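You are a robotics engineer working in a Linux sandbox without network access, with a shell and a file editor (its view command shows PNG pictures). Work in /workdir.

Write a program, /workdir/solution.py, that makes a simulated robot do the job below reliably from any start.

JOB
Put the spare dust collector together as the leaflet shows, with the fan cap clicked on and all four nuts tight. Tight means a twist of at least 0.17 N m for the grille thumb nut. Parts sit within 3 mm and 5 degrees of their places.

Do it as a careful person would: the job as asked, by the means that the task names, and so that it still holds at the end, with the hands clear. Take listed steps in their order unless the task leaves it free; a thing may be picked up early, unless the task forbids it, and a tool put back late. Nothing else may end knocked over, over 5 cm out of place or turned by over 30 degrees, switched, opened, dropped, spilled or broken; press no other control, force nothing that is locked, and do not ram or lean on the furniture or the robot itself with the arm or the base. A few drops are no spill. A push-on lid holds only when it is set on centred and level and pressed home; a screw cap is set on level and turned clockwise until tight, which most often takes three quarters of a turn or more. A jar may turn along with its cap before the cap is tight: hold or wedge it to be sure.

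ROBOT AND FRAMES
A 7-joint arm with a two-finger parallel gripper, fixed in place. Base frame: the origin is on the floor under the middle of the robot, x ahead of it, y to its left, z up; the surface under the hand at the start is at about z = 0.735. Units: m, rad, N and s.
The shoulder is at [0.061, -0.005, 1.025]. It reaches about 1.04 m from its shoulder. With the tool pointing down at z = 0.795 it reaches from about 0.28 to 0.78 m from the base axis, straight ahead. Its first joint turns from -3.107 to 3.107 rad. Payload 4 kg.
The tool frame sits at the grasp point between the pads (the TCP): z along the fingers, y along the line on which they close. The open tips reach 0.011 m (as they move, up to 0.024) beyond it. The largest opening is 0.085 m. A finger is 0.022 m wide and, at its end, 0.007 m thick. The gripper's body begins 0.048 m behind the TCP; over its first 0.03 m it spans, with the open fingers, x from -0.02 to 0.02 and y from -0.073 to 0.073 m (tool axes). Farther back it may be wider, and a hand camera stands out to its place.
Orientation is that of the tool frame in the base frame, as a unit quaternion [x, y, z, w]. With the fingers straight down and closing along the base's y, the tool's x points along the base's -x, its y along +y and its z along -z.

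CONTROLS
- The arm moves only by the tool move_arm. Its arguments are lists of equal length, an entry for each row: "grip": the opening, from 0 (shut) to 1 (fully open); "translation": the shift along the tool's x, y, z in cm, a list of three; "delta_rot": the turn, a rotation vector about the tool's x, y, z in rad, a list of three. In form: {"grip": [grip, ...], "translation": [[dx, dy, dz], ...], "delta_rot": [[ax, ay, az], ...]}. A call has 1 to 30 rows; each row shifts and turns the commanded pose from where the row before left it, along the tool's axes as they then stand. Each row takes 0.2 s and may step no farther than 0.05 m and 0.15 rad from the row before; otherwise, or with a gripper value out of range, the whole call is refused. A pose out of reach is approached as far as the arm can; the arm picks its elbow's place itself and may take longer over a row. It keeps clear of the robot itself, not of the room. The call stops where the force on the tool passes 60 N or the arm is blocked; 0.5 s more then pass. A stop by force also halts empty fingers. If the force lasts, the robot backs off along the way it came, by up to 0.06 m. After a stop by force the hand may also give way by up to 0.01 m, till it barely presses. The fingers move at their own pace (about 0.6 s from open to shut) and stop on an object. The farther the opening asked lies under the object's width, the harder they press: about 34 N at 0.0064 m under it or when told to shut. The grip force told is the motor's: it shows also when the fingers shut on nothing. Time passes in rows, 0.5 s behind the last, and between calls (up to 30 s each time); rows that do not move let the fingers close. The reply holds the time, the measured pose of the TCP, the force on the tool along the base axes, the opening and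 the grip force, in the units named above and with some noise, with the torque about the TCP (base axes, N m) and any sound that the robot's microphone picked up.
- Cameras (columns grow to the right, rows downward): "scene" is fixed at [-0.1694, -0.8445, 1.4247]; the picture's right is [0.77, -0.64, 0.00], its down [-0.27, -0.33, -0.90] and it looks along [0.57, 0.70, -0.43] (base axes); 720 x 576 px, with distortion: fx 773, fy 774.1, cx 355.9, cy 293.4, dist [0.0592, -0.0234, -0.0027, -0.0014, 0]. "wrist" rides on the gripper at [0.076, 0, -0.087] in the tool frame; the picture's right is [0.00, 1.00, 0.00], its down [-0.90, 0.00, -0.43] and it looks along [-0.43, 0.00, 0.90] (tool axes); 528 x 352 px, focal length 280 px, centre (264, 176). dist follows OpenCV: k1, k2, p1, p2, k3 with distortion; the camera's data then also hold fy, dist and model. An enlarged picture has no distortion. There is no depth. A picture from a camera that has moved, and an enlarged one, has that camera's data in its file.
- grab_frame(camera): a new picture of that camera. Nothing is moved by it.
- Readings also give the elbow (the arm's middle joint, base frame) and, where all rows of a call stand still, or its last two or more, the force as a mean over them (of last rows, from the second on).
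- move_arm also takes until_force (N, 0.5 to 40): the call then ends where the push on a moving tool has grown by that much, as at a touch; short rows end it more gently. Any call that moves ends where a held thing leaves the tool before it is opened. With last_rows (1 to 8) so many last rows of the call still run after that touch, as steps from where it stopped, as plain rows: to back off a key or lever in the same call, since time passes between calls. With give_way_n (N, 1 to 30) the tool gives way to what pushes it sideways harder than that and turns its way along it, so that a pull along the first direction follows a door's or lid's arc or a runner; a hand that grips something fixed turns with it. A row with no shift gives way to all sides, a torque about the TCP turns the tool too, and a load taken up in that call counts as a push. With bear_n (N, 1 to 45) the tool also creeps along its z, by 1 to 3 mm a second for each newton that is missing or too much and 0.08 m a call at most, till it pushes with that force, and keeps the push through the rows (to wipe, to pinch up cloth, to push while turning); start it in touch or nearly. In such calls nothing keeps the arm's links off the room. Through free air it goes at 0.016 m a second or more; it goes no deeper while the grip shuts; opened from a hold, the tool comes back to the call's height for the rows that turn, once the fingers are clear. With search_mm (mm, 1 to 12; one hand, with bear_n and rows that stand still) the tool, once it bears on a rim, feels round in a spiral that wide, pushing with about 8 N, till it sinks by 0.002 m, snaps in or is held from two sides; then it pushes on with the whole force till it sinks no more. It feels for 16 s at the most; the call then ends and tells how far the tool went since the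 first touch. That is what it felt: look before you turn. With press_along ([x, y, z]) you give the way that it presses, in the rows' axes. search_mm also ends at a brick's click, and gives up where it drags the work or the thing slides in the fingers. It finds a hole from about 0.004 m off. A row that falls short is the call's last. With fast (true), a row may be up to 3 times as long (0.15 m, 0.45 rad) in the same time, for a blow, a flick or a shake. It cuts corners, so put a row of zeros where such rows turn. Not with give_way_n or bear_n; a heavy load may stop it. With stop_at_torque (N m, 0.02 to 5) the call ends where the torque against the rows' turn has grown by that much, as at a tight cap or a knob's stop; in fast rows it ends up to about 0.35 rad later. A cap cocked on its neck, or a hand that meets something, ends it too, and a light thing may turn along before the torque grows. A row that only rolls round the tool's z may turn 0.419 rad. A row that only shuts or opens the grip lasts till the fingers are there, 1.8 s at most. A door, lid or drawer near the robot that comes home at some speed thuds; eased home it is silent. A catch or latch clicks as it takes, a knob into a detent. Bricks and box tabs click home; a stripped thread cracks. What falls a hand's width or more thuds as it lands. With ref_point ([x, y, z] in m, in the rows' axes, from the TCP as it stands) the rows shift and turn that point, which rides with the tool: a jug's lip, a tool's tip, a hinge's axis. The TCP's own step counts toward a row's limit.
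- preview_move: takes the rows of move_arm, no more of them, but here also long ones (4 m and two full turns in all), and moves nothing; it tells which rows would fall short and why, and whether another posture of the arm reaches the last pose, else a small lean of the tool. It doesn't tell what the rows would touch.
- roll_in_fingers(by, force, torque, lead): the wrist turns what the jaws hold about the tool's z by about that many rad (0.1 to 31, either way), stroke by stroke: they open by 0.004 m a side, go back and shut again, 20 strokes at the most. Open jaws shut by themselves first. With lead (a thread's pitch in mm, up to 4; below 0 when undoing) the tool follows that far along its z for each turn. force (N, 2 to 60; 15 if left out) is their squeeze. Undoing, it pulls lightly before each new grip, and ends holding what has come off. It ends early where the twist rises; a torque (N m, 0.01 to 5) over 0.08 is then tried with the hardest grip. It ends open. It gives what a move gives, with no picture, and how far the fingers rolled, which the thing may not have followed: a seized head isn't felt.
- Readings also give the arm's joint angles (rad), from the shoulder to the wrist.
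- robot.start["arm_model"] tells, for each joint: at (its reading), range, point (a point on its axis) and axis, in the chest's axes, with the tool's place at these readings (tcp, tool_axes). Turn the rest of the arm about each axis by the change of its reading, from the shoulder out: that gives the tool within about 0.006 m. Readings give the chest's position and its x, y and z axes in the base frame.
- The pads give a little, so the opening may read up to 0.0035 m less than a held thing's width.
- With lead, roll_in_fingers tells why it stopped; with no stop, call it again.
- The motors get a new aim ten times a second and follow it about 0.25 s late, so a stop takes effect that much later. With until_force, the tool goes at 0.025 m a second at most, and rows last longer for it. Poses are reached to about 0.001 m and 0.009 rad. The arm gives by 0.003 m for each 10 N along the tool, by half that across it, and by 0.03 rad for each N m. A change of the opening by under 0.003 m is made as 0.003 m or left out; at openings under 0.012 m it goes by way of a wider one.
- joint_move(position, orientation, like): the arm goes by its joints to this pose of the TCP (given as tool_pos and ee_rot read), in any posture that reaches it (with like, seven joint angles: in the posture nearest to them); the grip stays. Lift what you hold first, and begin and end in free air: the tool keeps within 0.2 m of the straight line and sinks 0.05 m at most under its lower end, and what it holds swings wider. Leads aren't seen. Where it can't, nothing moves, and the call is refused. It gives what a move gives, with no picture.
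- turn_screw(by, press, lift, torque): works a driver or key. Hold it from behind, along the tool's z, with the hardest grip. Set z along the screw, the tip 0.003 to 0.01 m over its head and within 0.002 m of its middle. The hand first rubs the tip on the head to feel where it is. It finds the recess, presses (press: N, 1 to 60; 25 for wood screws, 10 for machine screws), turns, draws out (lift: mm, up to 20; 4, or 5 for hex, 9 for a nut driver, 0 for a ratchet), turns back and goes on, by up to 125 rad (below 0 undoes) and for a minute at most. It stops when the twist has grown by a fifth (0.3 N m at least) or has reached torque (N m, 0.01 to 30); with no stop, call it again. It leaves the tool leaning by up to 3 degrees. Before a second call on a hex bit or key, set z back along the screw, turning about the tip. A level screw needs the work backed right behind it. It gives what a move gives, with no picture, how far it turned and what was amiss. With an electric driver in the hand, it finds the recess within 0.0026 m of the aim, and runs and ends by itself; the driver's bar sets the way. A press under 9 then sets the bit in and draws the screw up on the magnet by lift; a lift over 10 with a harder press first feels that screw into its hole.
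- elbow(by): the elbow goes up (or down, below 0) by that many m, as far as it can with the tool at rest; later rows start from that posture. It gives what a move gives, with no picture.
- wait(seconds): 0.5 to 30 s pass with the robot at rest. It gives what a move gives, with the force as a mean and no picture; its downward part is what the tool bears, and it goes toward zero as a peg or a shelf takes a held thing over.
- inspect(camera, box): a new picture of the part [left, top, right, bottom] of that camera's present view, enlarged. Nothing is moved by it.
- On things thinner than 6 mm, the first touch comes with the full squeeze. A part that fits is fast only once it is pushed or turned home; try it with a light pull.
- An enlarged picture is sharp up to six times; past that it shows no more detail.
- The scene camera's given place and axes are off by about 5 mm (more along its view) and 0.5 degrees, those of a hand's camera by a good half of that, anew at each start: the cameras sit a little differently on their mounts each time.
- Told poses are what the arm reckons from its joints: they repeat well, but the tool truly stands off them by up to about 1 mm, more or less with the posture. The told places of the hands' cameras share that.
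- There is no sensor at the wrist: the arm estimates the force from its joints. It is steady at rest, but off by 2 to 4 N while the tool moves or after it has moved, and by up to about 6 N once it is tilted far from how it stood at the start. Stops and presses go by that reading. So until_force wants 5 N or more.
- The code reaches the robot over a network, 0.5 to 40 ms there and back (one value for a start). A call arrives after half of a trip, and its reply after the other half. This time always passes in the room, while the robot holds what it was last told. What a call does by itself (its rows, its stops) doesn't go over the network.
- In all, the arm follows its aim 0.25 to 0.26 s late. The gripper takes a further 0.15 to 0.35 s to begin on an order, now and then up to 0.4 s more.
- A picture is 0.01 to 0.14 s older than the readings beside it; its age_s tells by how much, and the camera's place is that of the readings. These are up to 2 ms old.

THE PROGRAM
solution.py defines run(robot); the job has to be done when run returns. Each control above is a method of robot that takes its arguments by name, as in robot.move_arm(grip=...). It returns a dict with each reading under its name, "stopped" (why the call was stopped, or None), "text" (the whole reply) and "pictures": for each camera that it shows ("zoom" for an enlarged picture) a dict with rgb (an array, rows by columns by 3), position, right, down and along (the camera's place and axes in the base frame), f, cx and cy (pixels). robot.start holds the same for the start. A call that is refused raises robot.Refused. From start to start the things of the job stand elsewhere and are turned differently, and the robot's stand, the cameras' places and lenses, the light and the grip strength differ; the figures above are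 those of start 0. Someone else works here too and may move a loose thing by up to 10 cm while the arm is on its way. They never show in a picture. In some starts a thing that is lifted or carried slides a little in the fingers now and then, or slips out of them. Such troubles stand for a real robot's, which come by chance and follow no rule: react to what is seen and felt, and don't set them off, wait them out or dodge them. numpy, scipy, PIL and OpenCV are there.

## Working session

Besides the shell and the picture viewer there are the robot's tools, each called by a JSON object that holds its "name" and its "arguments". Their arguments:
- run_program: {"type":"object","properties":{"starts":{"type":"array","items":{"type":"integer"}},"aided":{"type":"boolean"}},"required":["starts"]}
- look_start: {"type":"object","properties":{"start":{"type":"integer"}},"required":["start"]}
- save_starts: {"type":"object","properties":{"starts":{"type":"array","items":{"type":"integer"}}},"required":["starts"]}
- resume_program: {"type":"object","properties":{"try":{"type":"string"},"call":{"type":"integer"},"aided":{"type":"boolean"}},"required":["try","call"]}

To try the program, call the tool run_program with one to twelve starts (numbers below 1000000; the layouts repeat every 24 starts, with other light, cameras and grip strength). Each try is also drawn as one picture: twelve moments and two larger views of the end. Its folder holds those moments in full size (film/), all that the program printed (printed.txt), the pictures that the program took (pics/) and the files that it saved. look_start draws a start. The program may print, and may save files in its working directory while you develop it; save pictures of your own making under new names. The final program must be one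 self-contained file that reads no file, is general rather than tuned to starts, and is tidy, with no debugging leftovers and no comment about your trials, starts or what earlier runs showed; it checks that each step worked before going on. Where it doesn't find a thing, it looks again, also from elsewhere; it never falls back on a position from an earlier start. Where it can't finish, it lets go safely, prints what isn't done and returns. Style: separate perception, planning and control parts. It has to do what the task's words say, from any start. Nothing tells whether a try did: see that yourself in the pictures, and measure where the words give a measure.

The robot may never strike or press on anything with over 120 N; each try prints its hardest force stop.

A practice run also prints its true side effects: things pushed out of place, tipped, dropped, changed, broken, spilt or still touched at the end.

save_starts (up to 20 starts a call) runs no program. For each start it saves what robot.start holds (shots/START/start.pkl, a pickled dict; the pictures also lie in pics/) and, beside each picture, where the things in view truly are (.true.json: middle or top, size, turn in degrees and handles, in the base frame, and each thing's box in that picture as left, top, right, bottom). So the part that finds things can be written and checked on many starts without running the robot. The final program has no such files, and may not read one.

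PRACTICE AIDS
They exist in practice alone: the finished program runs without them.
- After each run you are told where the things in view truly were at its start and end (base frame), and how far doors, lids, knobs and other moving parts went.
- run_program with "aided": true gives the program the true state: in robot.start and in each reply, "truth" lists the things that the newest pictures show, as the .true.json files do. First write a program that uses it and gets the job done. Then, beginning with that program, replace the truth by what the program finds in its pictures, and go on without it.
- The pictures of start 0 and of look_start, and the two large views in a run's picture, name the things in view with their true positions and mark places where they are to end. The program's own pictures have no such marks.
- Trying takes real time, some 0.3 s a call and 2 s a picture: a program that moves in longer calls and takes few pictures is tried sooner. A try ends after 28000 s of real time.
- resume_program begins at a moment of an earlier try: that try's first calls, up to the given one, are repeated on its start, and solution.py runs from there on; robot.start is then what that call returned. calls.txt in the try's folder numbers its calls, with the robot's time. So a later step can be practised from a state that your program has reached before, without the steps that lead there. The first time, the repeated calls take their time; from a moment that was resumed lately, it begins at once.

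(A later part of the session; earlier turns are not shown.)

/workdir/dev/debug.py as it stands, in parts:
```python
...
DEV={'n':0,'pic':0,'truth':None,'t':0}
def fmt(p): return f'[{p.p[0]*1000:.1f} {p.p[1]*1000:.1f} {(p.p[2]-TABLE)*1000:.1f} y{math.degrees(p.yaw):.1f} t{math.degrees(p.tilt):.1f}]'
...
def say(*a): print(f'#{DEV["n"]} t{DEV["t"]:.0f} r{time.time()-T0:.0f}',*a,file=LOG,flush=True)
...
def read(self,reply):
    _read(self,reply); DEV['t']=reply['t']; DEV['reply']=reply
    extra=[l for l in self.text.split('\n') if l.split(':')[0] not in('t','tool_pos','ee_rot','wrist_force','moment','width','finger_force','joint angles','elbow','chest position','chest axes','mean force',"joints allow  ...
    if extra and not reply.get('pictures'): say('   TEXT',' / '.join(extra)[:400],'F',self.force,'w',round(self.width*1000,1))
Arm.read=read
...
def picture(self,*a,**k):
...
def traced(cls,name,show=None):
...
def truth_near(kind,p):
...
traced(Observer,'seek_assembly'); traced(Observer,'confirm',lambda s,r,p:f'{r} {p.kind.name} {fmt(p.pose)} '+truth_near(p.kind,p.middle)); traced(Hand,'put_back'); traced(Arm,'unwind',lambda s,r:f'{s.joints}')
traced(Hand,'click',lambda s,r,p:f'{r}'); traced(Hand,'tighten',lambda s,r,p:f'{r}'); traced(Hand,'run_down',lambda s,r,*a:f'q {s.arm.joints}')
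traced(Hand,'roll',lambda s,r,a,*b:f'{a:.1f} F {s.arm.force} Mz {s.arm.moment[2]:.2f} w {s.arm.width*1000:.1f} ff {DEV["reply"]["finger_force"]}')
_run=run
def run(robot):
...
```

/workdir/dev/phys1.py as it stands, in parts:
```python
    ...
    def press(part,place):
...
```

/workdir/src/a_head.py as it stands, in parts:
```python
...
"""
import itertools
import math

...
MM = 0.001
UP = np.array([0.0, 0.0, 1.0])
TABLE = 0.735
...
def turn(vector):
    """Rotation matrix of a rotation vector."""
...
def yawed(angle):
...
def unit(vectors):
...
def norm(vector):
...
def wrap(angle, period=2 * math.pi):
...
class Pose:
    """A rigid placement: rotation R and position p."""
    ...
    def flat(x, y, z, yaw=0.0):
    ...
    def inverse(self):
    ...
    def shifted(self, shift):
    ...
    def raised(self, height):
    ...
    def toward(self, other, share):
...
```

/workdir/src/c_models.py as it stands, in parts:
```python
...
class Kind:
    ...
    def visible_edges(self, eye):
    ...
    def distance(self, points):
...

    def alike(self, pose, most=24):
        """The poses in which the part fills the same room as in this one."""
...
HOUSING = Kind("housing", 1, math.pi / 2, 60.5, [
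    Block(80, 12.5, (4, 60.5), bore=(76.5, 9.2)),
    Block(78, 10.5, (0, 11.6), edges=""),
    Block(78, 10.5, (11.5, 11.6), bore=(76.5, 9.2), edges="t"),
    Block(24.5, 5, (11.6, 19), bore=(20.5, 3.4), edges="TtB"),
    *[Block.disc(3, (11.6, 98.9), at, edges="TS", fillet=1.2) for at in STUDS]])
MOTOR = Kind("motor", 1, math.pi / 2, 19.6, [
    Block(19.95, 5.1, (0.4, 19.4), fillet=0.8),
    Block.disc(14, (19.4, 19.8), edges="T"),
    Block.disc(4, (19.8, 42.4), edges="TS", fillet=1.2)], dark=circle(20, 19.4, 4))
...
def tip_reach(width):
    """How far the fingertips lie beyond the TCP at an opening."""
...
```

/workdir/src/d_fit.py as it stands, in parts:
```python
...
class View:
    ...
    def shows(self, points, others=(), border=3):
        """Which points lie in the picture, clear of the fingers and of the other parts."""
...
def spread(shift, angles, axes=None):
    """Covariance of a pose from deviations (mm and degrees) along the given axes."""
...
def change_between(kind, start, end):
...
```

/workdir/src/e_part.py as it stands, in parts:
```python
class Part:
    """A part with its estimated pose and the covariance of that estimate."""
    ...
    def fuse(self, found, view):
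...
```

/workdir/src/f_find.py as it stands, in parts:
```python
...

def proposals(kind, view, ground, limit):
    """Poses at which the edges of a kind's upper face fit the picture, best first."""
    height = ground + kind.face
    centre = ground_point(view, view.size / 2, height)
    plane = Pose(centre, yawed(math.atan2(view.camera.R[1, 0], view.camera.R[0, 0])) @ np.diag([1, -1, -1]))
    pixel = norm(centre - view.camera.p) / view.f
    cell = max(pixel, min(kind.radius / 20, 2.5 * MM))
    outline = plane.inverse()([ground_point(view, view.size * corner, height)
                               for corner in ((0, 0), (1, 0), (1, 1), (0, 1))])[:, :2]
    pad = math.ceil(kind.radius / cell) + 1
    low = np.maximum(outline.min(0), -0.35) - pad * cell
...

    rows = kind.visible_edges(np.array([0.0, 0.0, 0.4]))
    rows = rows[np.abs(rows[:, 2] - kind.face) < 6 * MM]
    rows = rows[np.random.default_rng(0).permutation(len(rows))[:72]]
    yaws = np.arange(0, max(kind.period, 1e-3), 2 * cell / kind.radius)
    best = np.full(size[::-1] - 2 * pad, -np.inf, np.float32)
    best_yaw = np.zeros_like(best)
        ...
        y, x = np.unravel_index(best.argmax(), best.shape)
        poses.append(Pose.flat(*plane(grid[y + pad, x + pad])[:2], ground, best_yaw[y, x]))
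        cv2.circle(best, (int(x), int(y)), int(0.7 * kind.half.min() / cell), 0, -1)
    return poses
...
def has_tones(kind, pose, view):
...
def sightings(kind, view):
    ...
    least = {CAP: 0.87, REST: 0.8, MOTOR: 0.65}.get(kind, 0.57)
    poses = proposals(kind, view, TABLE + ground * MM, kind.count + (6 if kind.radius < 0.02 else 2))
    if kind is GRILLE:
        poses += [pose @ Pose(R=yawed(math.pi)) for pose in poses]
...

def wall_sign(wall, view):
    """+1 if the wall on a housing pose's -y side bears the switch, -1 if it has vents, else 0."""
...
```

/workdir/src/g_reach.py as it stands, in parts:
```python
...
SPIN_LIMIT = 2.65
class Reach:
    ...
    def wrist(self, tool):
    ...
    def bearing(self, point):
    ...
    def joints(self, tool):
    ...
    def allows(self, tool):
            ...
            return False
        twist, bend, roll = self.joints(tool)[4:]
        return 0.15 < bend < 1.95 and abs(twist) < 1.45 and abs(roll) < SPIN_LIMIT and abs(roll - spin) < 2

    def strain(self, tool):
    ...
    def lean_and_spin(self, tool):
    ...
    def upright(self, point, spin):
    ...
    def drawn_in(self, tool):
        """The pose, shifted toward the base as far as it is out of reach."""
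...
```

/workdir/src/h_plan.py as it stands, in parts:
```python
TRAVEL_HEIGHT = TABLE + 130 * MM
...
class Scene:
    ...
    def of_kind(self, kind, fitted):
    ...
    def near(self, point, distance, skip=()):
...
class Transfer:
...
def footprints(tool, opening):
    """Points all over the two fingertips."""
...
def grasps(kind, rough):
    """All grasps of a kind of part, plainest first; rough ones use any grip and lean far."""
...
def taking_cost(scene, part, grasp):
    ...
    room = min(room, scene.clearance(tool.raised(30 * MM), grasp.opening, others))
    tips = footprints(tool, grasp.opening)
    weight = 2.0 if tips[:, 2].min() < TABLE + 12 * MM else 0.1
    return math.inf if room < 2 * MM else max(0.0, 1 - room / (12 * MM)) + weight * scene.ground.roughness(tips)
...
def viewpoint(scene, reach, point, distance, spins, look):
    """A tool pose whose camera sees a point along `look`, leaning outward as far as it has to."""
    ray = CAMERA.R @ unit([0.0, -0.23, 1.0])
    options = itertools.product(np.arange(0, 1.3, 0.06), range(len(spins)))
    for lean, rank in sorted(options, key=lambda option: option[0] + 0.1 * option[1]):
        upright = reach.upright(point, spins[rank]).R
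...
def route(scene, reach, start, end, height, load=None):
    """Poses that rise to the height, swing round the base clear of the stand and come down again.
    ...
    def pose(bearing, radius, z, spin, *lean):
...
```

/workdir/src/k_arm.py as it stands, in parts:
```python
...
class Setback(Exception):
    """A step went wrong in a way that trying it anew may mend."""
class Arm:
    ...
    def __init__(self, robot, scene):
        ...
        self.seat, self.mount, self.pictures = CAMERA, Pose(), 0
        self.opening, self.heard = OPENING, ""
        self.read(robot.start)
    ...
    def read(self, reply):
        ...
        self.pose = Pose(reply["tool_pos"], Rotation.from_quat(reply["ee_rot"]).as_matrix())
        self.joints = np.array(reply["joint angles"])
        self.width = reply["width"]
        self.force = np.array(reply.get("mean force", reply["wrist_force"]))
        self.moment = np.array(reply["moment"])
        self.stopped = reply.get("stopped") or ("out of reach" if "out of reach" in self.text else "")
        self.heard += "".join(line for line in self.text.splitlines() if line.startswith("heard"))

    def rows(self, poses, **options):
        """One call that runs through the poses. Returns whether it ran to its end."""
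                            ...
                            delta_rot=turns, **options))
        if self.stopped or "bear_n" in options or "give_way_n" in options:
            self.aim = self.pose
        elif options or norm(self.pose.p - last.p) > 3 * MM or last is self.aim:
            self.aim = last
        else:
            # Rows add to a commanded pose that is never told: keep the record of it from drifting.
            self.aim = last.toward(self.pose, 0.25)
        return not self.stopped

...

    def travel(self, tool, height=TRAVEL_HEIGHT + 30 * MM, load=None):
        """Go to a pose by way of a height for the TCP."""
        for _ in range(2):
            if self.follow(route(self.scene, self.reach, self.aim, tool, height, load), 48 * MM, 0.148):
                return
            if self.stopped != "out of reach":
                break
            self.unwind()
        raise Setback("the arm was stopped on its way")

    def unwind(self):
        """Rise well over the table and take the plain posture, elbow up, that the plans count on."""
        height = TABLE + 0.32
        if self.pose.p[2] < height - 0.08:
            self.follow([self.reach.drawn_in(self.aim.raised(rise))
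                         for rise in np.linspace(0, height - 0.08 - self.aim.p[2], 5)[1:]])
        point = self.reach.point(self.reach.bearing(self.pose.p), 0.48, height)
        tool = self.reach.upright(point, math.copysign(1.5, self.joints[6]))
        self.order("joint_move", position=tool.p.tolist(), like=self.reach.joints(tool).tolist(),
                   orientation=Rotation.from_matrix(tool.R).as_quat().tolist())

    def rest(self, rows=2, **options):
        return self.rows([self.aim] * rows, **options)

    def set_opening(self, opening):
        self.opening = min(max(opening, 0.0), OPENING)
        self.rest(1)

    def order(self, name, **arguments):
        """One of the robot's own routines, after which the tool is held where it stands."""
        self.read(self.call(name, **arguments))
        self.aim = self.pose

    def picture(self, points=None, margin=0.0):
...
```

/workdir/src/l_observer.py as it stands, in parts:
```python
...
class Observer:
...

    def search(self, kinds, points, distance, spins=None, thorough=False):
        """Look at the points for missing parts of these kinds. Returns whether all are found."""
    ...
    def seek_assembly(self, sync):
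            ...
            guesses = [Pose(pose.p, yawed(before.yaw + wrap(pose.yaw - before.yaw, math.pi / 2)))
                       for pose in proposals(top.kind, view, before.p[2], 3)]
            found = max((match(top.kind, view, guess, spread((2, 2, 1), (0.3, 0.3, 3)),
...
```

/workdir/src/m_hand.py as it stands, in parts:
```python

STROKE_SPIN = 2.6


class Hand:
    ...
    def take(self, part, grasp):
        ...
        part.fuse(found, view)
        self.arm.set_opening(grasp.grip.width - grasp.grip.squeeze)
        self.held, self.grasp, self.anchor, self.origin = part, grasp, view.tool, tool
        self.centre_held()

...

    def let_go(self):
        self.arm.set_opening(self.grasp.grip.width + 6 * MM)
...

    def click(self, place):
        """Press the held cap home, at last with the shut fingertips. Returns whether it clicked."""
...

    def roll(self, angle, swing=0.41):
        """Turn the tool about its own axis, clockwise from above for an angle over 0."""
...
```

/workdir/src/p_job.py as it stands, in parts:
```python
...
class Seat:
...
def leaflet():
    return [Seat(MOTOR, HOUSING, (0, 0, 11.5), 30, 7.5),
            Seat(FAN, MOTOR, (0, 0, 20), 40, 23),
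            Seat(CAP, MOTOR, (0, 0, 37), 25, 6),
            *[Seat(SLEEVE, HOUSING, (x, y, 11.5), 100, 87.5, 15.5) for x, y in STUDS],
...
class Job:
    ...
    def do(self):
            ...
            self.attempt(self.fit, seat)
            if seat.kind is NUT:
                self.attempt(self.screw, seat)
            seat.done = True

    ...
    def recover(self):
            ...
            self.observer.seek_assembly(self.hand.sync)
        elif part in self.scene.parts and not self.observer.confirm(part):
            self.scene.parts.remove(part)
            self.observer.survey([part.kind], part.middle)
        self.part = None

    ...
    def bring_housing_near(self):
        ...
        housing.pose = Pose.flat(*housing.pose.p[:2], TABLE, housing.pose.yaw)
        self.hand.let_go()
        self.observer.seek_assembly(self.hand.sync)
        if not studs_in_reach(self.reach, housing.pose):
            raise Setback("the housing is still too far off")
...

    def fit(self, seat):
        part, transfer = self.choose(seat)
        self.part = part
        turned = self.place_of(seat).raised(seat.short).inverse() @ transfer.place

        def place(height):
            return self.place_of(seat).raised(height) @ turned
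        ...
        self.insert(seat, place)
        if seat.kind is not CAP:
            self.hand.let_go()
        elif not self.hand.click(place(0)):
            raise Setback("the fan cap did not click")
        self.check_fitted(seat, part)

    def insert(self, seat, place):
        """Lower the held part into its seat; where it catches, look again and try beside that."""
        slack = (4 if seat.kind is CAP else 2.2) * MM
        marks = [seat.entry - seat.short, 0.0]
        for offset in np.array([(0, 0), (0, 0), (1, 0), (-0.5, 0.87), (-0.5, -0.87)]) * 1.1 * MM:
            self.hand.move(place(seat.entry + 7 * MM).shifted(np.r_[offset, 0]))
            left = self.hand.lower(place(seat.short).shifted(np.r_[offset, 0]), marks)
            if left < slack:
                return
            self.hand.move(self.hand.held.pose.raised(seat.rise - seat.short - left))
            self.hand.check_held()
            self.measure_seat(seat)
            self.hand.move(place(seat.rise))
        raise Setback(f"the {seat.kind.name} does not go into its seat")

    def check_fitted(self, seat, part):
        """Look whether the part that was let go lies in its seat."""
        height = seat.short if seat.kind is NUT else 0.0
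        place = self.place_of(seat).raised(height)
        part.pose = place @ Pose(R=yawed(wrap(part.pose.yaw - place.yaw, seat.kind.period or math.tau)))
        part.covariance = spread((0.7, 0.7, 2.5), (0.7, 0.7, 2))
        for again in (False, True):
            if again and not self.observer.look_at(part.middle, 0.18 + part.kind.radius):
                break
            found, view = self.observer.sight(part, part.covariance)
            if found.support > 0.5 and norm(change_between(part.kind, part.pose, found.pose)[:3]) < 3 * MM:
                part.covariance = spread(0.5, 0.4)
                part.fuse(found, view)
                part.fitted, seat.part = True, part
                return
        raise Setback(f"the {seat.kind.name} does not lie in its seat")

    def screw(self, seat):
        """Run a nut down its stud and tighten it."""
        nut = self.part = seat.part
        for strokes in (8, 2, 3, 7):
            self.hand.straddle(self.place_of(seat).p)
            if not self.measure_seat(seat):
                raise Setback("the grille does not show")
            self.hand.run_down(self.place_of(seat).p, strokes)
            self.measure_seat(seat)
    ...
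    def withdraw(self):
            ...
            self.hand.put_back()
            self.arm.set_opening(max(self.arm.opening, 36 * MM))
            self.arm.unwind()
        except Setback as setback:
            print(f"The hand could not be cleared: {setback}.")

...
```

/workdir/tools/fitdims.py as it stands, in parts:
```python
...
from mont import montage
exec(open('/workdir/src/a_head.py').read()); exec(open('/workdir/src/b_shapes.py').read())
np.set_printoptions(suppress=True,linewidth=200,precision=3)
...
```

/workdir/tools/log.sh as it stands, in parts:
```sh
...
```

View /workdir/runs/018_start13/film.png

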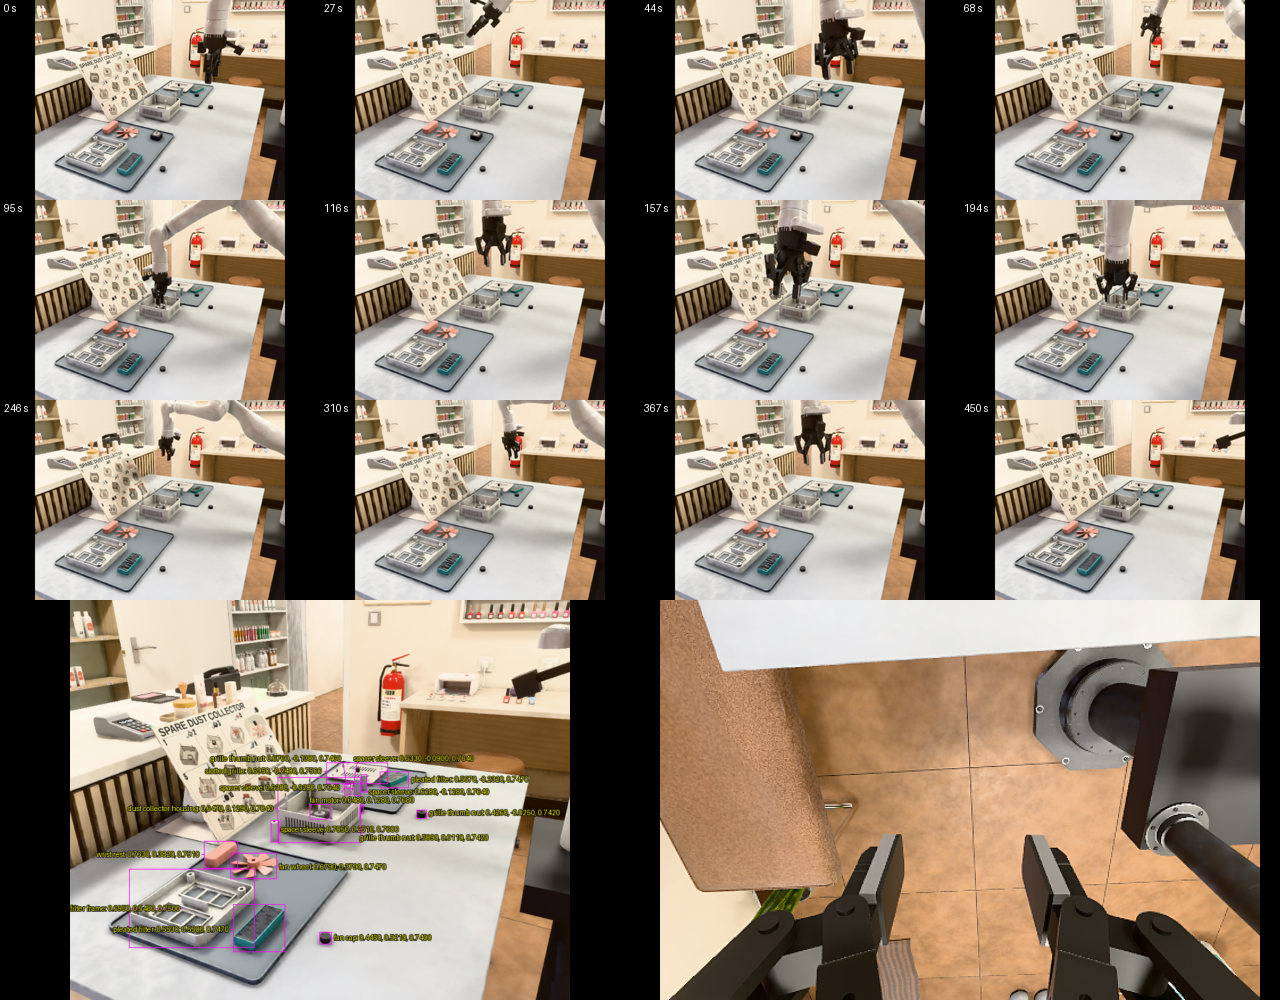

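```bash
cd /workdir
python3 - <<'EOF'
import re
def sub(f,a,b):
    s=open(f).read(); assert a in s,(f,a); open(f,'w').write(s.replace(a,b,1))
f='src/g_reach.py'
sub(f,'''        twist, bend, roll = self.joints(tool)[4:]
        return 0.15 < bend < 1.95 and abs(twist) < 1.45 and abs(roll) < SPIN_LIMIT and abs(roll - spin) < 2
''','''        _, lift, _, _, twist, bend, roll = self.joints(tool)
        return (lift > 0.25 and 0.15 < bend < 1.95 and abs(twist) < 1.45
                and abs(roll) < SPIN_LIMIT and abs(roll - spin) < 2)

    def swivel(self, tool, elbow):
        """How far the elbow has swung out from its highest place: the angle and the height lost."""
        axis, arm = unit(self.wrist(tool)), elbow - self.shoulder
        out, top = arm - axis * (arm @ axis), unit(UP - axis * axis[2])
        return math.acos(np.clip(unit(out) @ top, -1, 1)), (norm(out) - out @ top) * top[2]
''')
f='src/h_plan.py'
sub(f,'''    """A tool pose whose camera sees a point along `look`, leaning outward as far as it has to."""''','''    """A tool pose whose camera sees a point along `look`, leaning as far as it has to."""''')
sub(f,'''np.arange(0, 1.3, 0.06), range(len(spins)))
    for lean, rank in sorted(options, key=lambda option: option[0] + 0.1 * option[1]):''','''np.arange(-0.48, 1.3, 0.06), range(len(spins)))
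    for lean, rank in sorted(options, key=lambda option: abs(option[0]) + 0.1 * option[1]):''')
f='src/k_arm.py'
sub(f,'''        self.joints = np.array(reply["joint angles"])
''','''        self.joints, self.elbow = np.array(reply["joint angles"]), np.array(reply["elbow"])
''')
sub(f,'''        self.moment = np.array(reply["moment"])
''','')
sub(f,'''    def rows(self, poses, **options):''','''    def rows(self, poses, free=True, **options):''')
sub(f,'''        if self.stopped or "bear_n" in options or "give_way_n" in options:
            self.aim = self.pose
        elif options or norm(self.pose.p - last.p) > 3 * MM or last is self.aim:
            self.aim = last
        else:
            # Rows add to a commanded pose that is never told: keep the record of it from drifting.
            self.aim = last.toward(self.pose, 0.25)
''','''        if self.stopped or "bear_n" in options:
            self.aim = self.pose
        elif options or not free or last is self.aim:
            self.aim = last
        else:
            # Rows add to a commanded pose that is never told: keep the record of it from drifting.
            self.aim = last.toward(self.pose, 0.25 if norm(self.pose.p - last.p) < 1.5 * MM else 0.85)
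''')
s=open(f).read()
i=s.index('    def travel('); j=s.index('    def rest(')
s=s[:i]+'''    def travel(self, tool, height=TRAVEL_HEIGHT + 30 * MM, load=None):
        """Go to a pose by way of a height for the TCP."""
        for _ in range(2):
            if self.joints[1] < 0 and load is None:
                self.unwind()
            if self.follow(route(self.scene, self.reach, self.aim, tool, height, load), 48 * MM, 0.148):
                return self.raise_elbow()
            if self.stopped != "out of reach":
                break
            self.unwind()
        raise Setback("the arm was stopped on its way")

    def raise_elbow(self):
        """Bring the elbow, which strays as the tool turns, back up where it is clear of the room."""
        angle, height = self.reach.swivel(self.pose, self.elbow)
        if angle > 0.55:
            self.order("elbow", by=float(np.clip(height, 0.02, 0.3)))

    def unwind(self):
        """Rise well over the table and take the plain posture, elbow up, that the plans count on."""
        if self.pose.p[2] < TABLE + 0.24:
            self.follow([self.reach.drawn_in(self.aim.raised(rise))
                         for rise in np.linspace(0, TABLE + 0.24 - self.aim.p[2], 5)[1:]])
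        for side, radius in itertools.product((0.0, 0.3, -0.3), (0.5, 0.6)):
            point = self.reach.point(self.reach.bearing(self.pose.p) + side, radius, TABLE + 0.32)
            tool = self.reach.upright(point, math.copysign(1.5, self.joints[6]))
            with contextlib.suppress(Setback):
                return self.order("joint_move", position=tool.p.tolist(), like=self.reach.joints(tool).tolist(),
                                  orientation=Rotation.from_matrix(tool.R).as_quat().tolist())
            self.raise_elbow()
        raise Setback("the arm finds no way to its working posture")

'''+s[j:]
open(f,'w').write(s)
sub('src/a_head.py','import itertools\n','import contextlib\nimport itertools\n')
f='src/m_hand.py'
s=open(f).read()
i=s.index('    def click('); j=s.index('    def roll(')
s=s[:i]+'''    def press(self, point):
        """Push on a point with the shut fingertips, harder and harder until something snaps."""
        spin = self.reach.lean_and_spin(self.arm.aim)[1]
        tool = self.reach.upright(point + tip_reach(0) * UP, np.clip(spin, -2.3, 2.3))
        self.arm.set_opening(0)
        self.arm.follow([tool.raised(10 * MM)])
        self.arm.rest(3)
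        unloaded = self.arm.force
        self.arm.follow([tool.raised(-5 * MM)], MM, until_force=7)
        self.arm.rest(3)
        for _ in range(14):
            push = self.arm.force - unloaded
            if self.arm.snapped or self.arm.stopped or push[2] > 49:
                break
            step = np.r_[push[:2] / SIDEWAYS_STIFFNESS, -(5 if push[2] < 35 else 2.5) * MM]
            self.arm.rows([self.arm.aim.shifted(step * share) for share in (0.5, 1, 1, 1)], free=False)
        self.arm.follow([tool.raised(15 * MM)], 10 * MM)
        self.rise(60 * MM)

'''+s[j:]
s=s.replace('STROKE_SPIN = 2.6\n','STROKE_SPIN = 2.6\nSIDEWAYS_STIFFNESS = 3.0 / MM\n')
s=s.replace('''    def let_go(self):''','''    def feel_for(self, place):
        """Feel round for the seat on whose rim the held part stands. Returns the height that is left."""
        self.arm.rest(3, bear_n=8, search_mm=3, press_along=(-self.arm.aim.R[2]).tolist())
        self.sync(self.arm.pose)
        return self.held.pose.p[2] - place.p[2]

    def let_go(self):''')
s=s.replace('''        self.arm.set_opening(grasp.grip.width - grasp.grip.squeeze)
''','''        self.arm.set_opening(grasp.grip.width - grasp.grip.squeeze)
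        self.arm.snapped = False
''')
open(f,'w').write(s)
f='src/k_arm.py'
sub(f,'''self.opening, self.heard = OPENING, ""''','''self.opening, self.snapped = OPENING, False''')
sub(f,'''        self.heard += "".join(line for line in self.text.splitlines() if line.startswith("heard"))
''','''        self.snapped |= any(line.startswith("heard") and ("snap" in line or "click" in line)
                            for line in self.text.splitlines())
''')
f='src/p_job.py'
sub(f,'Seat(CAP, MOTOR, (0, 0, 37), 25, 6),','Seat(CAP, MOTOR, (0, 0, 37), 25, 6, 2),')
sub(f,'Seat(MOTOR, HOUSING, (0, 0, 11.5), 30, 7.5)','Seat(MOTOR, HOUSING, (0, 0, 11.5), 30, 6)')
sub(f,'''            if seat.kind is NUT:
                self.attempt(self.screw, seat)
''','''            if seat.kind in (CAP, NUT):
                self.attempt(self.click if seat.kind is CAP else self.screw, seat)
''')
sub(f,'''        if seat.kind is not CAP:
            self.hand.let_go()
        elif not self.hand.click(place(0)):
            raise Setback("the fan cap did not click")
        self.check_fitted(seat, part)
''','''        self.hand.let_go()
        self.check_fitted(seat, part)
''')
s=open(f).read()
i=s.index('    def insert('); j=s.index('    def screw(')
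s=s[:i]+'''    def insert(self, seat, place):
        """Lower the held part into its seat; where it catches, feel for the way in or look again."""
        for _ in range(3):
            self.hand.move(place(seat.entry + 7 * MM))
            left = self.hand.lower(place(seat.short), [seat.entry - seat.short, 0.0])
            if left > 1.7 * MM and self.hand.holds():
                left = self.hand.feel_for(place(seat.short))
            if left < 2.5 * MM and self.hand.holds():
                return
            self.hand.move(self.hand.held.pose.raised(seat.rise - seat.short - left))
            self.hand.check_held()
            self.measure_seat(seat)
            self.hand.move(place(seat.rise))
        raise Setback(f"the {seat.kind.name} does not go into its seat")

    def seated(self, seat, pose):
        """The pose of a part in the seat, as it is before any pressing or screwing, nearest to this one."""
        place = self.place_of(seat).raised(seat.short if seat.kind in (CAP, NUT) else 0.0)
        if seat.kind in (FAN, CAP, SLEEVE, NUT):
            return place @ Pose(R=yawed(pose.yaw - place.yaw))
        return min(seat.kind.alike(place), key=lambda other: abs(wrap(other.yaw - pose.yaw)))

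    def lies_in(self, seat, pose):
        change = change_between(seat.kind, self.seated(seat, pose), pose)
        return norm(change[:2]) < 2.5 * MM and -4 * MM < change[2] < 2.5 * MM and norm(change[3:]) < 0.05

    def check_fitted(self, seat, part):
        """Look whether the part that was let go lies in its seat."""
        part.pose = self.seated(seat, part.pose)
        part.covariance = spread((0.7, 0.7, 2.5), (0.7, 0.7, 2))
        for again in (False, True):
            if again and not self.observer.look_at(part.middle, 0.18 + part.kind.radius):
                break
            found, view = self.observer.sight(part, part.covariance)
            if found.support > 0.5 and self.lies_in(seat, found.pose):
                part.covariance = spread(0.5, 0.4)
                part.fuse(found, view)
                part.fitted, seat.part = True, part
                return
        raise Setback(f"the {seat.kind.name} does not lie in its seat")

    def click(self, seat):
        """Press the cap home, unless it has clicked as it was set on."""
        cap = self.part = seat.part
        if not self.arm.snapped:
            self.hand.approach(cap, grasps(CAP, False)[0])
            self.hand.press(cap.pose((0, 0, CAP.height)))
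        if not self.arm.snapped:
            raise Setback("the fan cap did not click")
        cap.pose = self.place_of(seat)

'''+s[j:]
open(f,'w').write(s)
EOF
cat src/b_shapes.py
```

```text
# =============================================================================
# Part models
# =============================================================================

class Block:
    """An upright prism on a rounded rectangle, solid or with a bore (sizes in mm).

    `edges` names the edges that show in pictures: T top, t top of the bore, B bottom,
    b bottom of the bore, S upright outline. `fillet` rounds the top edge.
    """

    def __init__(self, half, radius, heights, at=(0, 0), bore=None, edges="TtBS", fillet=0.0,
                 lobes=None, place=None):
        self.half = np.broadcast_to(np.array(half, float), 2) * MM
        self.radius = radius * MM
        self.low, self.high = heights[0] * MM, heights[1] * MM
        self.bore = None if bore is None else (
            np.broadcast_to(np.array(bore[0], float), 2) * MM, bore[1] * MM)
        self.edges, self.fillet, self.lobes = edges, fillet * MM, lobes
        self.place = place or Pose((at[0] * MM, at[1] * MM, 0.0))

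    @staticmethod
    def disc(radius, heights, at=(0, 0), bore=None, **options):
        return Block(radius, radius, heights, at, bore and (bore, bore), **options)

    @staticmethod
    def outline(half, radius, step):
        """Points and outward normals round a rounded rectangle."""
        points, normals = [], []
        for k, sign in enumerate(((1, 1), (-1, 1), (-1, -1), (1, -1))):
            centre = (half - radius) * sign
            count = int(round(radius * math.pi / 2 / step + 0.25))
            if half.max() - radius < 1e-5:
                count = max(count, 5)
            angles = (k + (np.arange(count) + 0.5) / max(count, 1)) * math.pi / 2
            arc = np.c_[np.cos(angles), np.sin(angles)]
            points.append(centre + radius * arc)
            normals.append(arc)
            out = np.array([(0, 1), (-1, 0), (0, -1), (1, 0)][k], float)
            length = 2 * (half - radius)[k % 2]
            count = int(round(length / step))
            run = (np.arange(count) + 0.5)[:, None] / max(count, 1) * length
            points.append(centre + radius * out + run * np.array([-out[1], out[0]]))
            normals.append(np.tile(out, (count, 1)))
        return np.vstack(points), np.vstack(normals)

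    def rim(self, step):
        if self.lobes is None:
            return self.outline(self.half, self.radius, step)
        count, depth = self.lobes[0], self.lobes[1] * MM
        angles = np.arange(6 * count) * math.pi / (3 * count)
        radial = np.c_[np.cos(angles), np.sin(angles)]
        reach = self.radius - depth * (1 - np.cos(count * angles)) / 2
        slope = depth * count * np.sin(count * angles) / 2 / reach
        return radial * reach[:, None], unit(radial + slope[:, None] * radial[:, ::-1] * (-1, 1))

    def samples(self, eye, step):
        """Edge points as seen from `eye`: rows of point, tangent and the way out of the solid."""
        eye = self.place.inverse()(eye)
        rows = []

        def ring(points, normals, height, upward, fillet=0.0):
            point = np.c_[points, np.full(len(points), height)]
            out = np.c_[normals, np.zeros(len(points))]
            tangent = np.cross(UP, out)
            if fillet:
                point -= fillet * (out + UP)
                side = unit(np.cross(tangent, point - eye))
                side *= np.sign(side @ UP + (side * out).sum(1))[:, None]
                point += fillet * side
                keep = (side[:, 2] > -0.05) & ((side * out).sum(1) > -0.05)
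                rows.append(np.hstack([point, tangent, side])[keep])
            else:
                across = out if upward == 0 else out + upward * UP
                rows.append(np.hstack([point, tangent, across]))

        if "T" in self.edges:
            ring(*self.rim(step), self.high, 0, self.fillet)
        if "B" in self.edges:
            ring(*self.rim(step), self.low, -1)
        if self.bore is not None:
            points, normals = self.outline(*self.bore, step)
            if "t" in self.edges:
                ring(points, -normals, self.high, 0)
            if "b" in self.edges:
                ring(points, -normals, self.low, 0)
        if "S" in self.edges:
            top = self.high - self.fillet
            count = max(2, int(round((top - self.low) / step)))
            heights = self.low + (np.arange(count) + 0.5) / count * (top - self.low)
            radius = self.radius - (0 if self.lobes is None else 0.15 * self.lobes[1] * MM)
            for sign in ((1, 1), (-1, 1), (-1, -1), (1, -1)):
                centre = (self.half - self.radius) * sign
                away = eye[:2] - centre
                if norm(away) < max(radius * 1.05, 0.12 * abs(eye[2] - top)):
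                    continue
                for side in (-1, 1):
                    angle = math.atan2(away[1], away[0]) + side * math.acos(radius / norm(away))
                    out = np.array([math.cos(angle), math.sin(angle)])
                    if (out * sign).min() >= 0:
                        line = np.tile(np.r_[centre + radius * out, 0, UP, out, 0], (count, 1))
                        line[:, 2] = heights
                        rows.append(line)
        rows = np.vstack(rows) if rows else np.zeros((0, 9))
        return np.hstack([self.place(rows[:, :3]), rows[:, 3:6] @ self.place.R.T,
                          rows[:, 6:] @ self.place.R.T])

    @staticmethod
    def depth(points, half, radius):
        """Signed distance of plane points from a rounded rectangle."""
        q = np.abs(points) - (half - radius)
        outside = np.hypot(np.maximum(q[..., 0], 0), np.maximum(q[..., 1], 0))
        return outside + np.minimum(np.maximum(q[..., 0], q[..., 1]), 0) - radius

    def distance(self, points):
        """Signed distance of points from the block."""
        points = self.place.inverse()(points)
        side = self.depth(points[:, :2], self.half, self.radius)
        if self.bore is not None:
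            side = np.maximum(side, -self.depth(points[:, :2], *self.bore))
        upright = np.maximum(points[:, 2] - self.high, self.low - points[:, 2])
        outside = np.hypot(np.maximum(side, 0), np.maximum(upright, 0))
        return outside + np.minimum(np.maximum(side, upright), 0)

    def skin(self, step=5 * MM):
        """Points on the block's upright faces."""
        rim = self.rim(step)[0]
        heights = np.linspace(self.low, self.high, 1 + int((self.high - self.low) / step + 0.9))
        return self.place(np.vstack([np.c_[rim, np.full(len(rim), z)] for z in heights]))

    def hides(self, points, eye, margin):
        """Which points lie behind the block; a margin grows it (or shrinks it, below 0)."""
        local = self.place.inverse()
        points, eye = local(points), local(eye)
        if margin < 0:
            margin -= 0.3 * self.fillet
        high = np.r_[self.half, self.high] + margin
        low = np.r_[-self.half, self.low] - margin
        ray = eye - points
        ray[np.abs(ray) < 1e-9] = 1e-9
        a, b = (low - points) / ray, (high - points) / ray
        enter = np.maximum(np.minimum(a, b).max(1), 0)
        leave = np.minimum(np.maximum(a, b).min(1), 1)
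        hidden = enter < leave
        index = np.flatnonzero(hidden)
        if len(index):
            shares = enter[index, None] + (leave - enter)[index, None] * np.linspace(0.002, 0.998, 14)
            path = points[index, None, :2] + shares[..., None] * ray[index, None, :2]
            if self.lobes is not None and margin < 0:
                margin -= self.lobes[1] * MM
            inside = self.depth(path, self.half, self.radius) < margin
            if self.bore is not None:
                inside &= self.depth(path, *self.bore) > -margin
            hidden[index] = inside.any(1)
        return hidden


class Blade(Block):
    """A flat blade that widens along its x from a root to a tip with rounded corners."""

    def __init__(self, root, tip, radius, thickness, place):
        super().__init__((tip[0], tip[1] + 1), 0, (-thickness / 2, thickness / 2), edges="TB",
                         place=place)
        self.root, self.tip = np.array(root) * MM, np.array(tip) * MM
        self.corner = radius * MM
        self.flank = unit([self.root[1] - self.tip[1], self.tip[0] - self.root[0]])

    def rim(self, step):
        along = np.array([self.flank[1], -self.flank[0]])
        centre_x = self.tip[0] - self.corner
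        start = self.root - self.corner * self.flank
        centre = start + along * (centre_x - start[0]) / along[0]
        angles = np.array([0.25, 0.5, 0.75]) * math.atan2(self.flank[1], self.flank[0])
        arc = np.c_[np.cos(angles), np.sin(angles)]
        shares = np.linspace(0.1, 1, max(3, int(0.02 / step)))[:, None]
        points = np.vstack([start + shares * (centre - start) + self.corner * self.flank,
                            centre + self.corner * arc,
                            [(self.tip[0], centre[1] * share) for share in (0.25, 0.75)]])
        normals = np.vstack([np.tile(self.flank, (len(shares), 1)), arc, [(1, 0), (1, 0)]])
        return np.vstack([points, points * (1, -1)]), np.vstack([normals, normals * (1, -1)])

    def depth(self, points, half, radius):
        folded = np.stack([points[..., 0], np.abs(points[..., 1])], -1)
        flank, end = (folded - self.root) @ self.flank, folded[..., 0] - self.tip[0]
        corner = 0.62 * (flank + end) + 0.3 * self.corner
        return np.maximum.reduce([flank, end, corner, self.root[0] - folded[..., 0]])
```

```bash
cd /workdir; python3 - <<'EOF'
def sub(f,a,b):
    s=open(f).read(); assert a in s,(f,a); open(f,'w').write(s.replace(a,b,1))
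f='src/c_models.py'
sub(f,'''    def alike(self, pose, most=24):''','''    def lying(self, tilt):
        """The part turned by a rotation vector (x, y), with its middle over the origin and resting on z = 0."""
        pose = Pose(R=turn([*tilt, 0.0]))
        return pose.shifted(-np.r_[pose(self.middle)[:2], pose(self.skin)[:, 2].min() * any(tilt)])

    def alike(self, pose, most=24):''')
f='src/f_find.py'
sub(f,'''def proposals(kind, view, ground, limit):
    """Poses at which the edges of a kind's upper face fit the picture, best first."""
    height = ground + kind.face
''','''def proposals(kind, view, ground, limit, tilt=(0.0, 0.0)):
    """Scores and poses, best first, at which the upper edges of a kind, so tilted, fit the picture."""
    attitude = kind.lying(tilt)
    rows = kind.visible_edges(attitude.inverse()((0.0, 0.0, 0.4)))
    rows = np.c_[attitude(rows[:, :3]), rows[:, 3:6] @ attitude.R.T]
    face, span = (np.median(rows[:, 2]), 12 * MM) if any(tilt) else (kind.face, 6 * MM)
    rows = rows[np.abs(rows[:, 2] - face) < span]
    rows = rows[np.random.default_rng(0).permutation(len(rows))[:72]]
    radius = np.hypot(rows[:, 0], rows[:, 1]).max() if any(tilt) else kind.radius

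    height = ground + face
''')
sub(f,'''min(kind.radius / 20, 2.5 * MM))''','''min(radius / 20, 2.5 * MM))''')
sub(f,'''pad = math.ceil(kind.radius / cell) + 1''','''pad = math.ceil(radius / cell) + 1''')
sub(f,'''    rows = kind.visible_edges(np.array([0.0, 0.0, 0.4]))
    rows = rows[np.abs(rows[:, 2] - kind.face) < 6 * MM]
    rows = rows[np.random.default_rng(0).permutation(len(rows))[:72]]
    yaws = np.arange(0, max(kind.period, 1e-3), 2 * cell / kind.radius)
''','''    yaws = np.arange(0, math.tau if any(tilt) else max(kind.period, 1e-3), 2 * cell / radius)
''')
sub(f,'''        poses.append(Pose.flat(*plane(grid[y + pad, x + pad])[:2], ground, best_yaw[y, x]))
''','''        place = Pose.flat(*plane(grid[y + pad, x + pad])[:2], ground, best_yaw[y, x])
        poses.append((best[y, x], place @ attitude))
''')
sub(f,'''    poses = proposals(kind, view, TABLE + ground * MM, kind.count + (6 if kind.radius < 0.02 else 2))
''','''    limit = kind.count + (6 if kind.radius < 0.02 else 2)
    poses = [pose for _, pose in proposals(kind, view, TABLE + ground * MM, limit)]
''')
sub(f,'''def wall_sign(''','''def tilts_of(kind):
    """The tilts at which a part that has fallen is looked for."""
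    if kind.radius > 0.06:
        return [(0, 0)] + [(x * 0.16, y * 0.16) for x, y in ((1, 0), (-1, 0), (0, 1), (0, -1))]
    steps = (0.3, 0.6) if kind.radius > 0.04 else (0.35, 0.75, 1.15, math.pi / 2)
    axes = ((1, 0), (0, 1)) if kind.period == math.pi else ((1, 0),)
    return [(0, 0)] + [(x * step, y * step) for x, y in axes for step in steps]


def settled(part, others):
    """Whether a part rests on the table or on the others, without reaching into them."""
    skin = part.pose(part.kind.skin)
    gaps = np.min([skin[:, 2] - TABLE - 2 * MM] + [kind.distance(pose.inverse()(skin)) for kind, pose in others], 0)
    touches = [part.kind.distance((part.pose.inverse() @ pose)(kind.skin)).min() for kind, pose in others]
    return min([gaps.min(), *touches]) < 5 * MM and (gaps < -3.5 * MM).mean() < 0.05


def locate(kind, views, others):
    """The part that several views agree on, wherever and however it lies among the others, or None."""
    top = max([TABLE + 3 * MM] + [pose((0, 0, other.height))[2] for other, pose in others])
    guesses = [guess for ground in np.arange(TABLE + 2 * MM, top, 14 * MM) for tilt in tilts_of(kind)
               for guess in proposals(kind, views[0], ground, 3 + kind.count, tilt)]
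    best, best_merit, tried = None, 0.6, []
    for _, pose in sorted(guesses, key=lambda guess: -guess[0]):
        part = Part(kind, pose, spread((2, 2, 7), (7, 7, 5)))
        local = pose.inverse()
        if any(norm((local @ other).p) < 5 * MM and (local @ other).tilt < 0.2 for other in tried):
            continue
        if (len(tried) >= 60 or not views[0].shows(pose(kind.skin), others).mean() > 0.3
                or not has_tones(kind, pose, views[0])):
            continue
        tried.append(pose)
        for view in views:
            found = match(kind, view, part.pose, part.covariance + spread(0.5, 1), others)
            if found.support > 0.4:
                part.fuse(found, view)
            elif view is views[0]:
                break
        else:
            checks = [match(kind, view, part.pose, spread(0.6, 0.8), others) for view in views]
            merit = sum(found.support * found.share for found in checks) / (0.15 + sum(found.share for found in checks))
            if merit > best_merit and settled(part, others):
                best, best_merit = part, merit
    return best


def wall_sign(''')
f='src/l_observer.py'
sub(f,'''                       for pose in proposals(top.kind, view, before.p[2], 3)]''','''                       for _, pose in proposals(top.kind, view, before.p[2], 3)]''')
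sub(f,'''    def search(self, kinds''','''    def trace(self, kind, point):
        """Look from three sides for a part that may have fallen near a point. Returns whether it is found."""
        others = self.scene.near(point, 0.12)
        point = np.r_[point[:2], TABLE + (40 if any(part.fitted for part in others) else 10) * MM]
        across = yawed(self.reach.bearing(point))[:, 1]
        views = [self.arm.picture([point], 75 * MM + kind.radius) for slant in (0.0, 0.3, -0.3)
                 if self.look_at(point, 0.26 + kind.radius, look=unit(slant * across - UP))]
        part = locate(kind, views, [(other.kind, other.pose) for other in others]) if views else None
        if part is not None:
            self.scene.parts.append(part)
        return part is not None

    def search(self, kinds''')
f='src/p_job.py'
sub(f,'''        elif part in self.scene.parts and not self.observer.confirm(part):
            self.scene.parts.remove(part)
            self.observer.survey([part.kind], part.middle)
''','''        elif part in self.scene.parts:
            self.scene.parts.remove(part)
            if not self.observer.trace(part.kind, part.middle):
                self.observer.survey([part.kind], part.middle)
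''')
sub(f,'''    def fit(self, seat):
        part, transfer''','''    def fit(self, seat):
        for part in self.scene.of_kind(seat.kind, False):
            if self.lies_in(seat, part.pose):
                self.part = part
                return self.check_fitted(seat, part)
        part, transfer''')
sub(f,'''            self.arm.set_opening(max(self.arm.opening, 36 * MM))
            self.arm.unwind()
''','''            self.arm.set_opening(max(self.arm.opening, 36 * MM))
            bearing = np.clip(self.reach.bearing(self.arm.pose.p), -0.3, 0.5)
            self.arm.travel(self.reach.upright(self.reach.point(bearing, 0.45, TABLE + 0.25), 0.0))
''')
f='src/h_plan.py'
sub(f,'''    tips = footprints(tool, grasp.opening)
    weight''','''    if footprints(tool, grasp.grip.width)[:, 2].min() < TABLE + MM:
        return math.inf
    tips = footprints(tool, grasp.opening)
    weight''')
f='dev/debug.py'
sub(f,"""traced(Hand,'click',lambda s,r,p:f'{r}'); ""","""traced(Hand,'press',lambda s,r,p:f'{s.arm.snapped}'); traced(Job,'click'); traced(Hand,'feel_for',lambda s,r,p:f'left {r*1000:.1f}'); """)
sub(f,"""'mean force',""","""'mean force','stops so far',""")
sub(f,"""_run=run""","""traced(Observer,'trace',lambda s,r,kind,p:f'{r} {kind.name} near {p*1000} '+(fmt(s.scene.parts[-1].pose)+f' mid {s.scene.parts[-1].middle*1000-(0,0,735)}' if r else '')+' '+truth_near(kind,s.scene.parts[-1].middle if r else p))
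_locate=locate
def locate(kind,views,others):
    pickle.dump(dict(kind=kind.name,views=[v.n for v in views],others=[(k.name,p.p,p.R) for k,p in others],truth=DEV['truth']),open(f'loc{views[0].n:03d}.pkl','wb'))
    return _locate(kind,views,others)
_order=Arm.order
def order(self,name,**k):
    q=self.joints; p=self.pose; t=DEV['t']; sw=self.reach.swivel(self.pose,self.elbow); _order(self,name,**k)
    if name=='elbow': say('elbow',k,'swivel %.2f -> %.2f'%(sw[0],self.reach.swivel(self.pose,self.elbow)[0]),q[:3],self.joints[:3],'moved %.1f'%(norm(self.pose.p-p.p)*1000),'dt %.1f'%(DEV['t']-t))
Arm.order=order
_run=run""")
sub(f,"""traced(Hand,'roll',lambda s,r,a,*b:f'{a:.1f} F {s.arm.force} Mz {s.arm.moment[2]:.2f} w""","""traced(Hand,'roll',lambda s,r,a,*b:f'{a:.1f} F {s.arm.force} Mz {DEV["reply"]["moment"][2]:.2f} sw {s.reach.swivel(s.arm.pose,s.arm.elbow)[0]:.2f} w""")
sub(f,"""'F',self.force,'w',round(self.width*1000,1))""","""'F',self.force,'w',round(self.width*1000,1),*(['q',self.joints,'elbow',self.elbow] if 'leant' in self.text or 'reach' in self.text else []))""")
EOF
tools/build.sh dev/debug.py; cat > tools/t_loc0.py <<'EOF'
exec(open('/workdir/tools/dev.py').read())
# quick timing/sanity test of locate on a single view
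v=load_view('runs/018_start13',69)
H=Pose.flat(0.6464,0.1282,TABLE,math.radians(-1))
t=time.time(); p=locate(MOTOR,[v],[(HOUSING,H)]); print(time.time()-t, p and (p.middle*1000,math.degrees(p.pose.tilt),math.degrees(p.pose.yaw)))
EOF
python3 tools/t_loc0.py; cat tools/t_plan.py | head -32
```

```text
2171 solution.py
5.976592779159546 (array([646.75, 128.01, 768.43]), 6.608287523394452, -90.75518938254271)
exec(open('/workdir/tools/dev.py').read())
def truth(s):
    f=sorted(glob.glob(f'/workdir/shots/{s}/pics/*scene*.true.json'))[0]
    T=json.load(open(f)); return T['things'] if isinstance(T,dict) else T
for s in map(int,sys.argv[1:]):
    st=pickle.load(open(f'/workdir/shots/{s}/start.pkl','rb')); reach=Reach(st); sc=Scene()
    sc.parts=[Part(TK[t['name']],tpose(t),spread(1,1)) for t in truth(s)]; sc.ground.map[:]=0
    f=f'runs/017_start{s}/scene.pkl'
    if os.path.exists(f): sc.ground.map=pickle.load(open(f,'rb'))['ground']
    H=sc.of_kind(HOUSING,False)[0]; H.fitted=True; out=[]; t0=time.time()
    J=Job.__new__(Job); J.scene=sc; J.reach=reach; J.start=np.array(st['tool_pos'])
    sc.ground.known=[J.start,*(p.middle for p in sc.parts)]
    if not studs_in_reach(reach,H.pose):
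        P=nearer_places(sc,reach,H); T=plan_transfer(sc,reach,H,P[:1],0,True)
        out.append(f'DRAG {(P[0].p-H.pose.p)[:2]*1000} {np.degrees(wrap(P[0].yaw-H.pose.yaw)):.0f} '+(f'p{np.degrees(T.grasp.pitch):.0f} {T.grasp.grip.at*1000}' if T else 'NONE')); H.pose=P[0]
    def fetch(kind):
        for part in sc.of_kind(kind,False):
            spots=free_spots(sc,reach,part)[:2]
            T=plan_transfer(sc,reach,part,[Pose.flat(*spot,k*math.pi/6) for spot in spots for k in range(12)],0.06,True)
            if T: break
        else: raise Failure(f'NONE({len(spots)} spots)')
        out.append(f'[p{np.degrees(T.grasp.pitch):.0f} sk{np.degrees(T.grasp.skew):.0f} at{T.grasp.grip.at[0]*1000:.0f},{T.grasp.grip.at[1]*1000:.0f} r{reach.radius(T.place.p):.2f}]'); part.pose=T.place
    J.fetch=fetch
    for seat in leaflet():
        c=sc.of_kind(seat.kind,False)
        if not c: out.append('?'); continue
        try: part,T=J.choose(seat); out.append(f'{seat.kind.name[-4:]}{np.degrees(T.grasp.pitch):.0f}')
        except Failure as e: out.append(f'{seat.kind.name[-4:]} {e}'); part=c[0]
        part.pose=J.place_of(seat); part.fitted=True
    print(s,' '.join(out),f'{time.time()-t0:.0f}s',flush=True)
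```

```bash
cd /workdir; (python3 tools/t_plan.py 0 1 2 3 4 5 6 7 8 9 10 11 > /tmp/p1.txt 2>&1 &) ; python3 tools/t_plan.py 12 13 14 15 16 17 18 19 20 21 22 23 > /tmp/p2.txt 2>&1; sleep 20; cat /tmp/p1.txt /tmp/p2.txt | grep -c . ; grep -h "NONE\|Error\|cannot\|out of" /tmp/p1.txt /tmp/p2.txt | cut -c1-250
```

```text
24
16 otor0 heel15  cap2 eeve0 eeve0 eeve0 eeve4 rame NONE(0 spots) lter0 lter0 ille0  nut0  nut0  nut0 ? [p37 sk-10 at0,0 r0.46] rest0 11s
```

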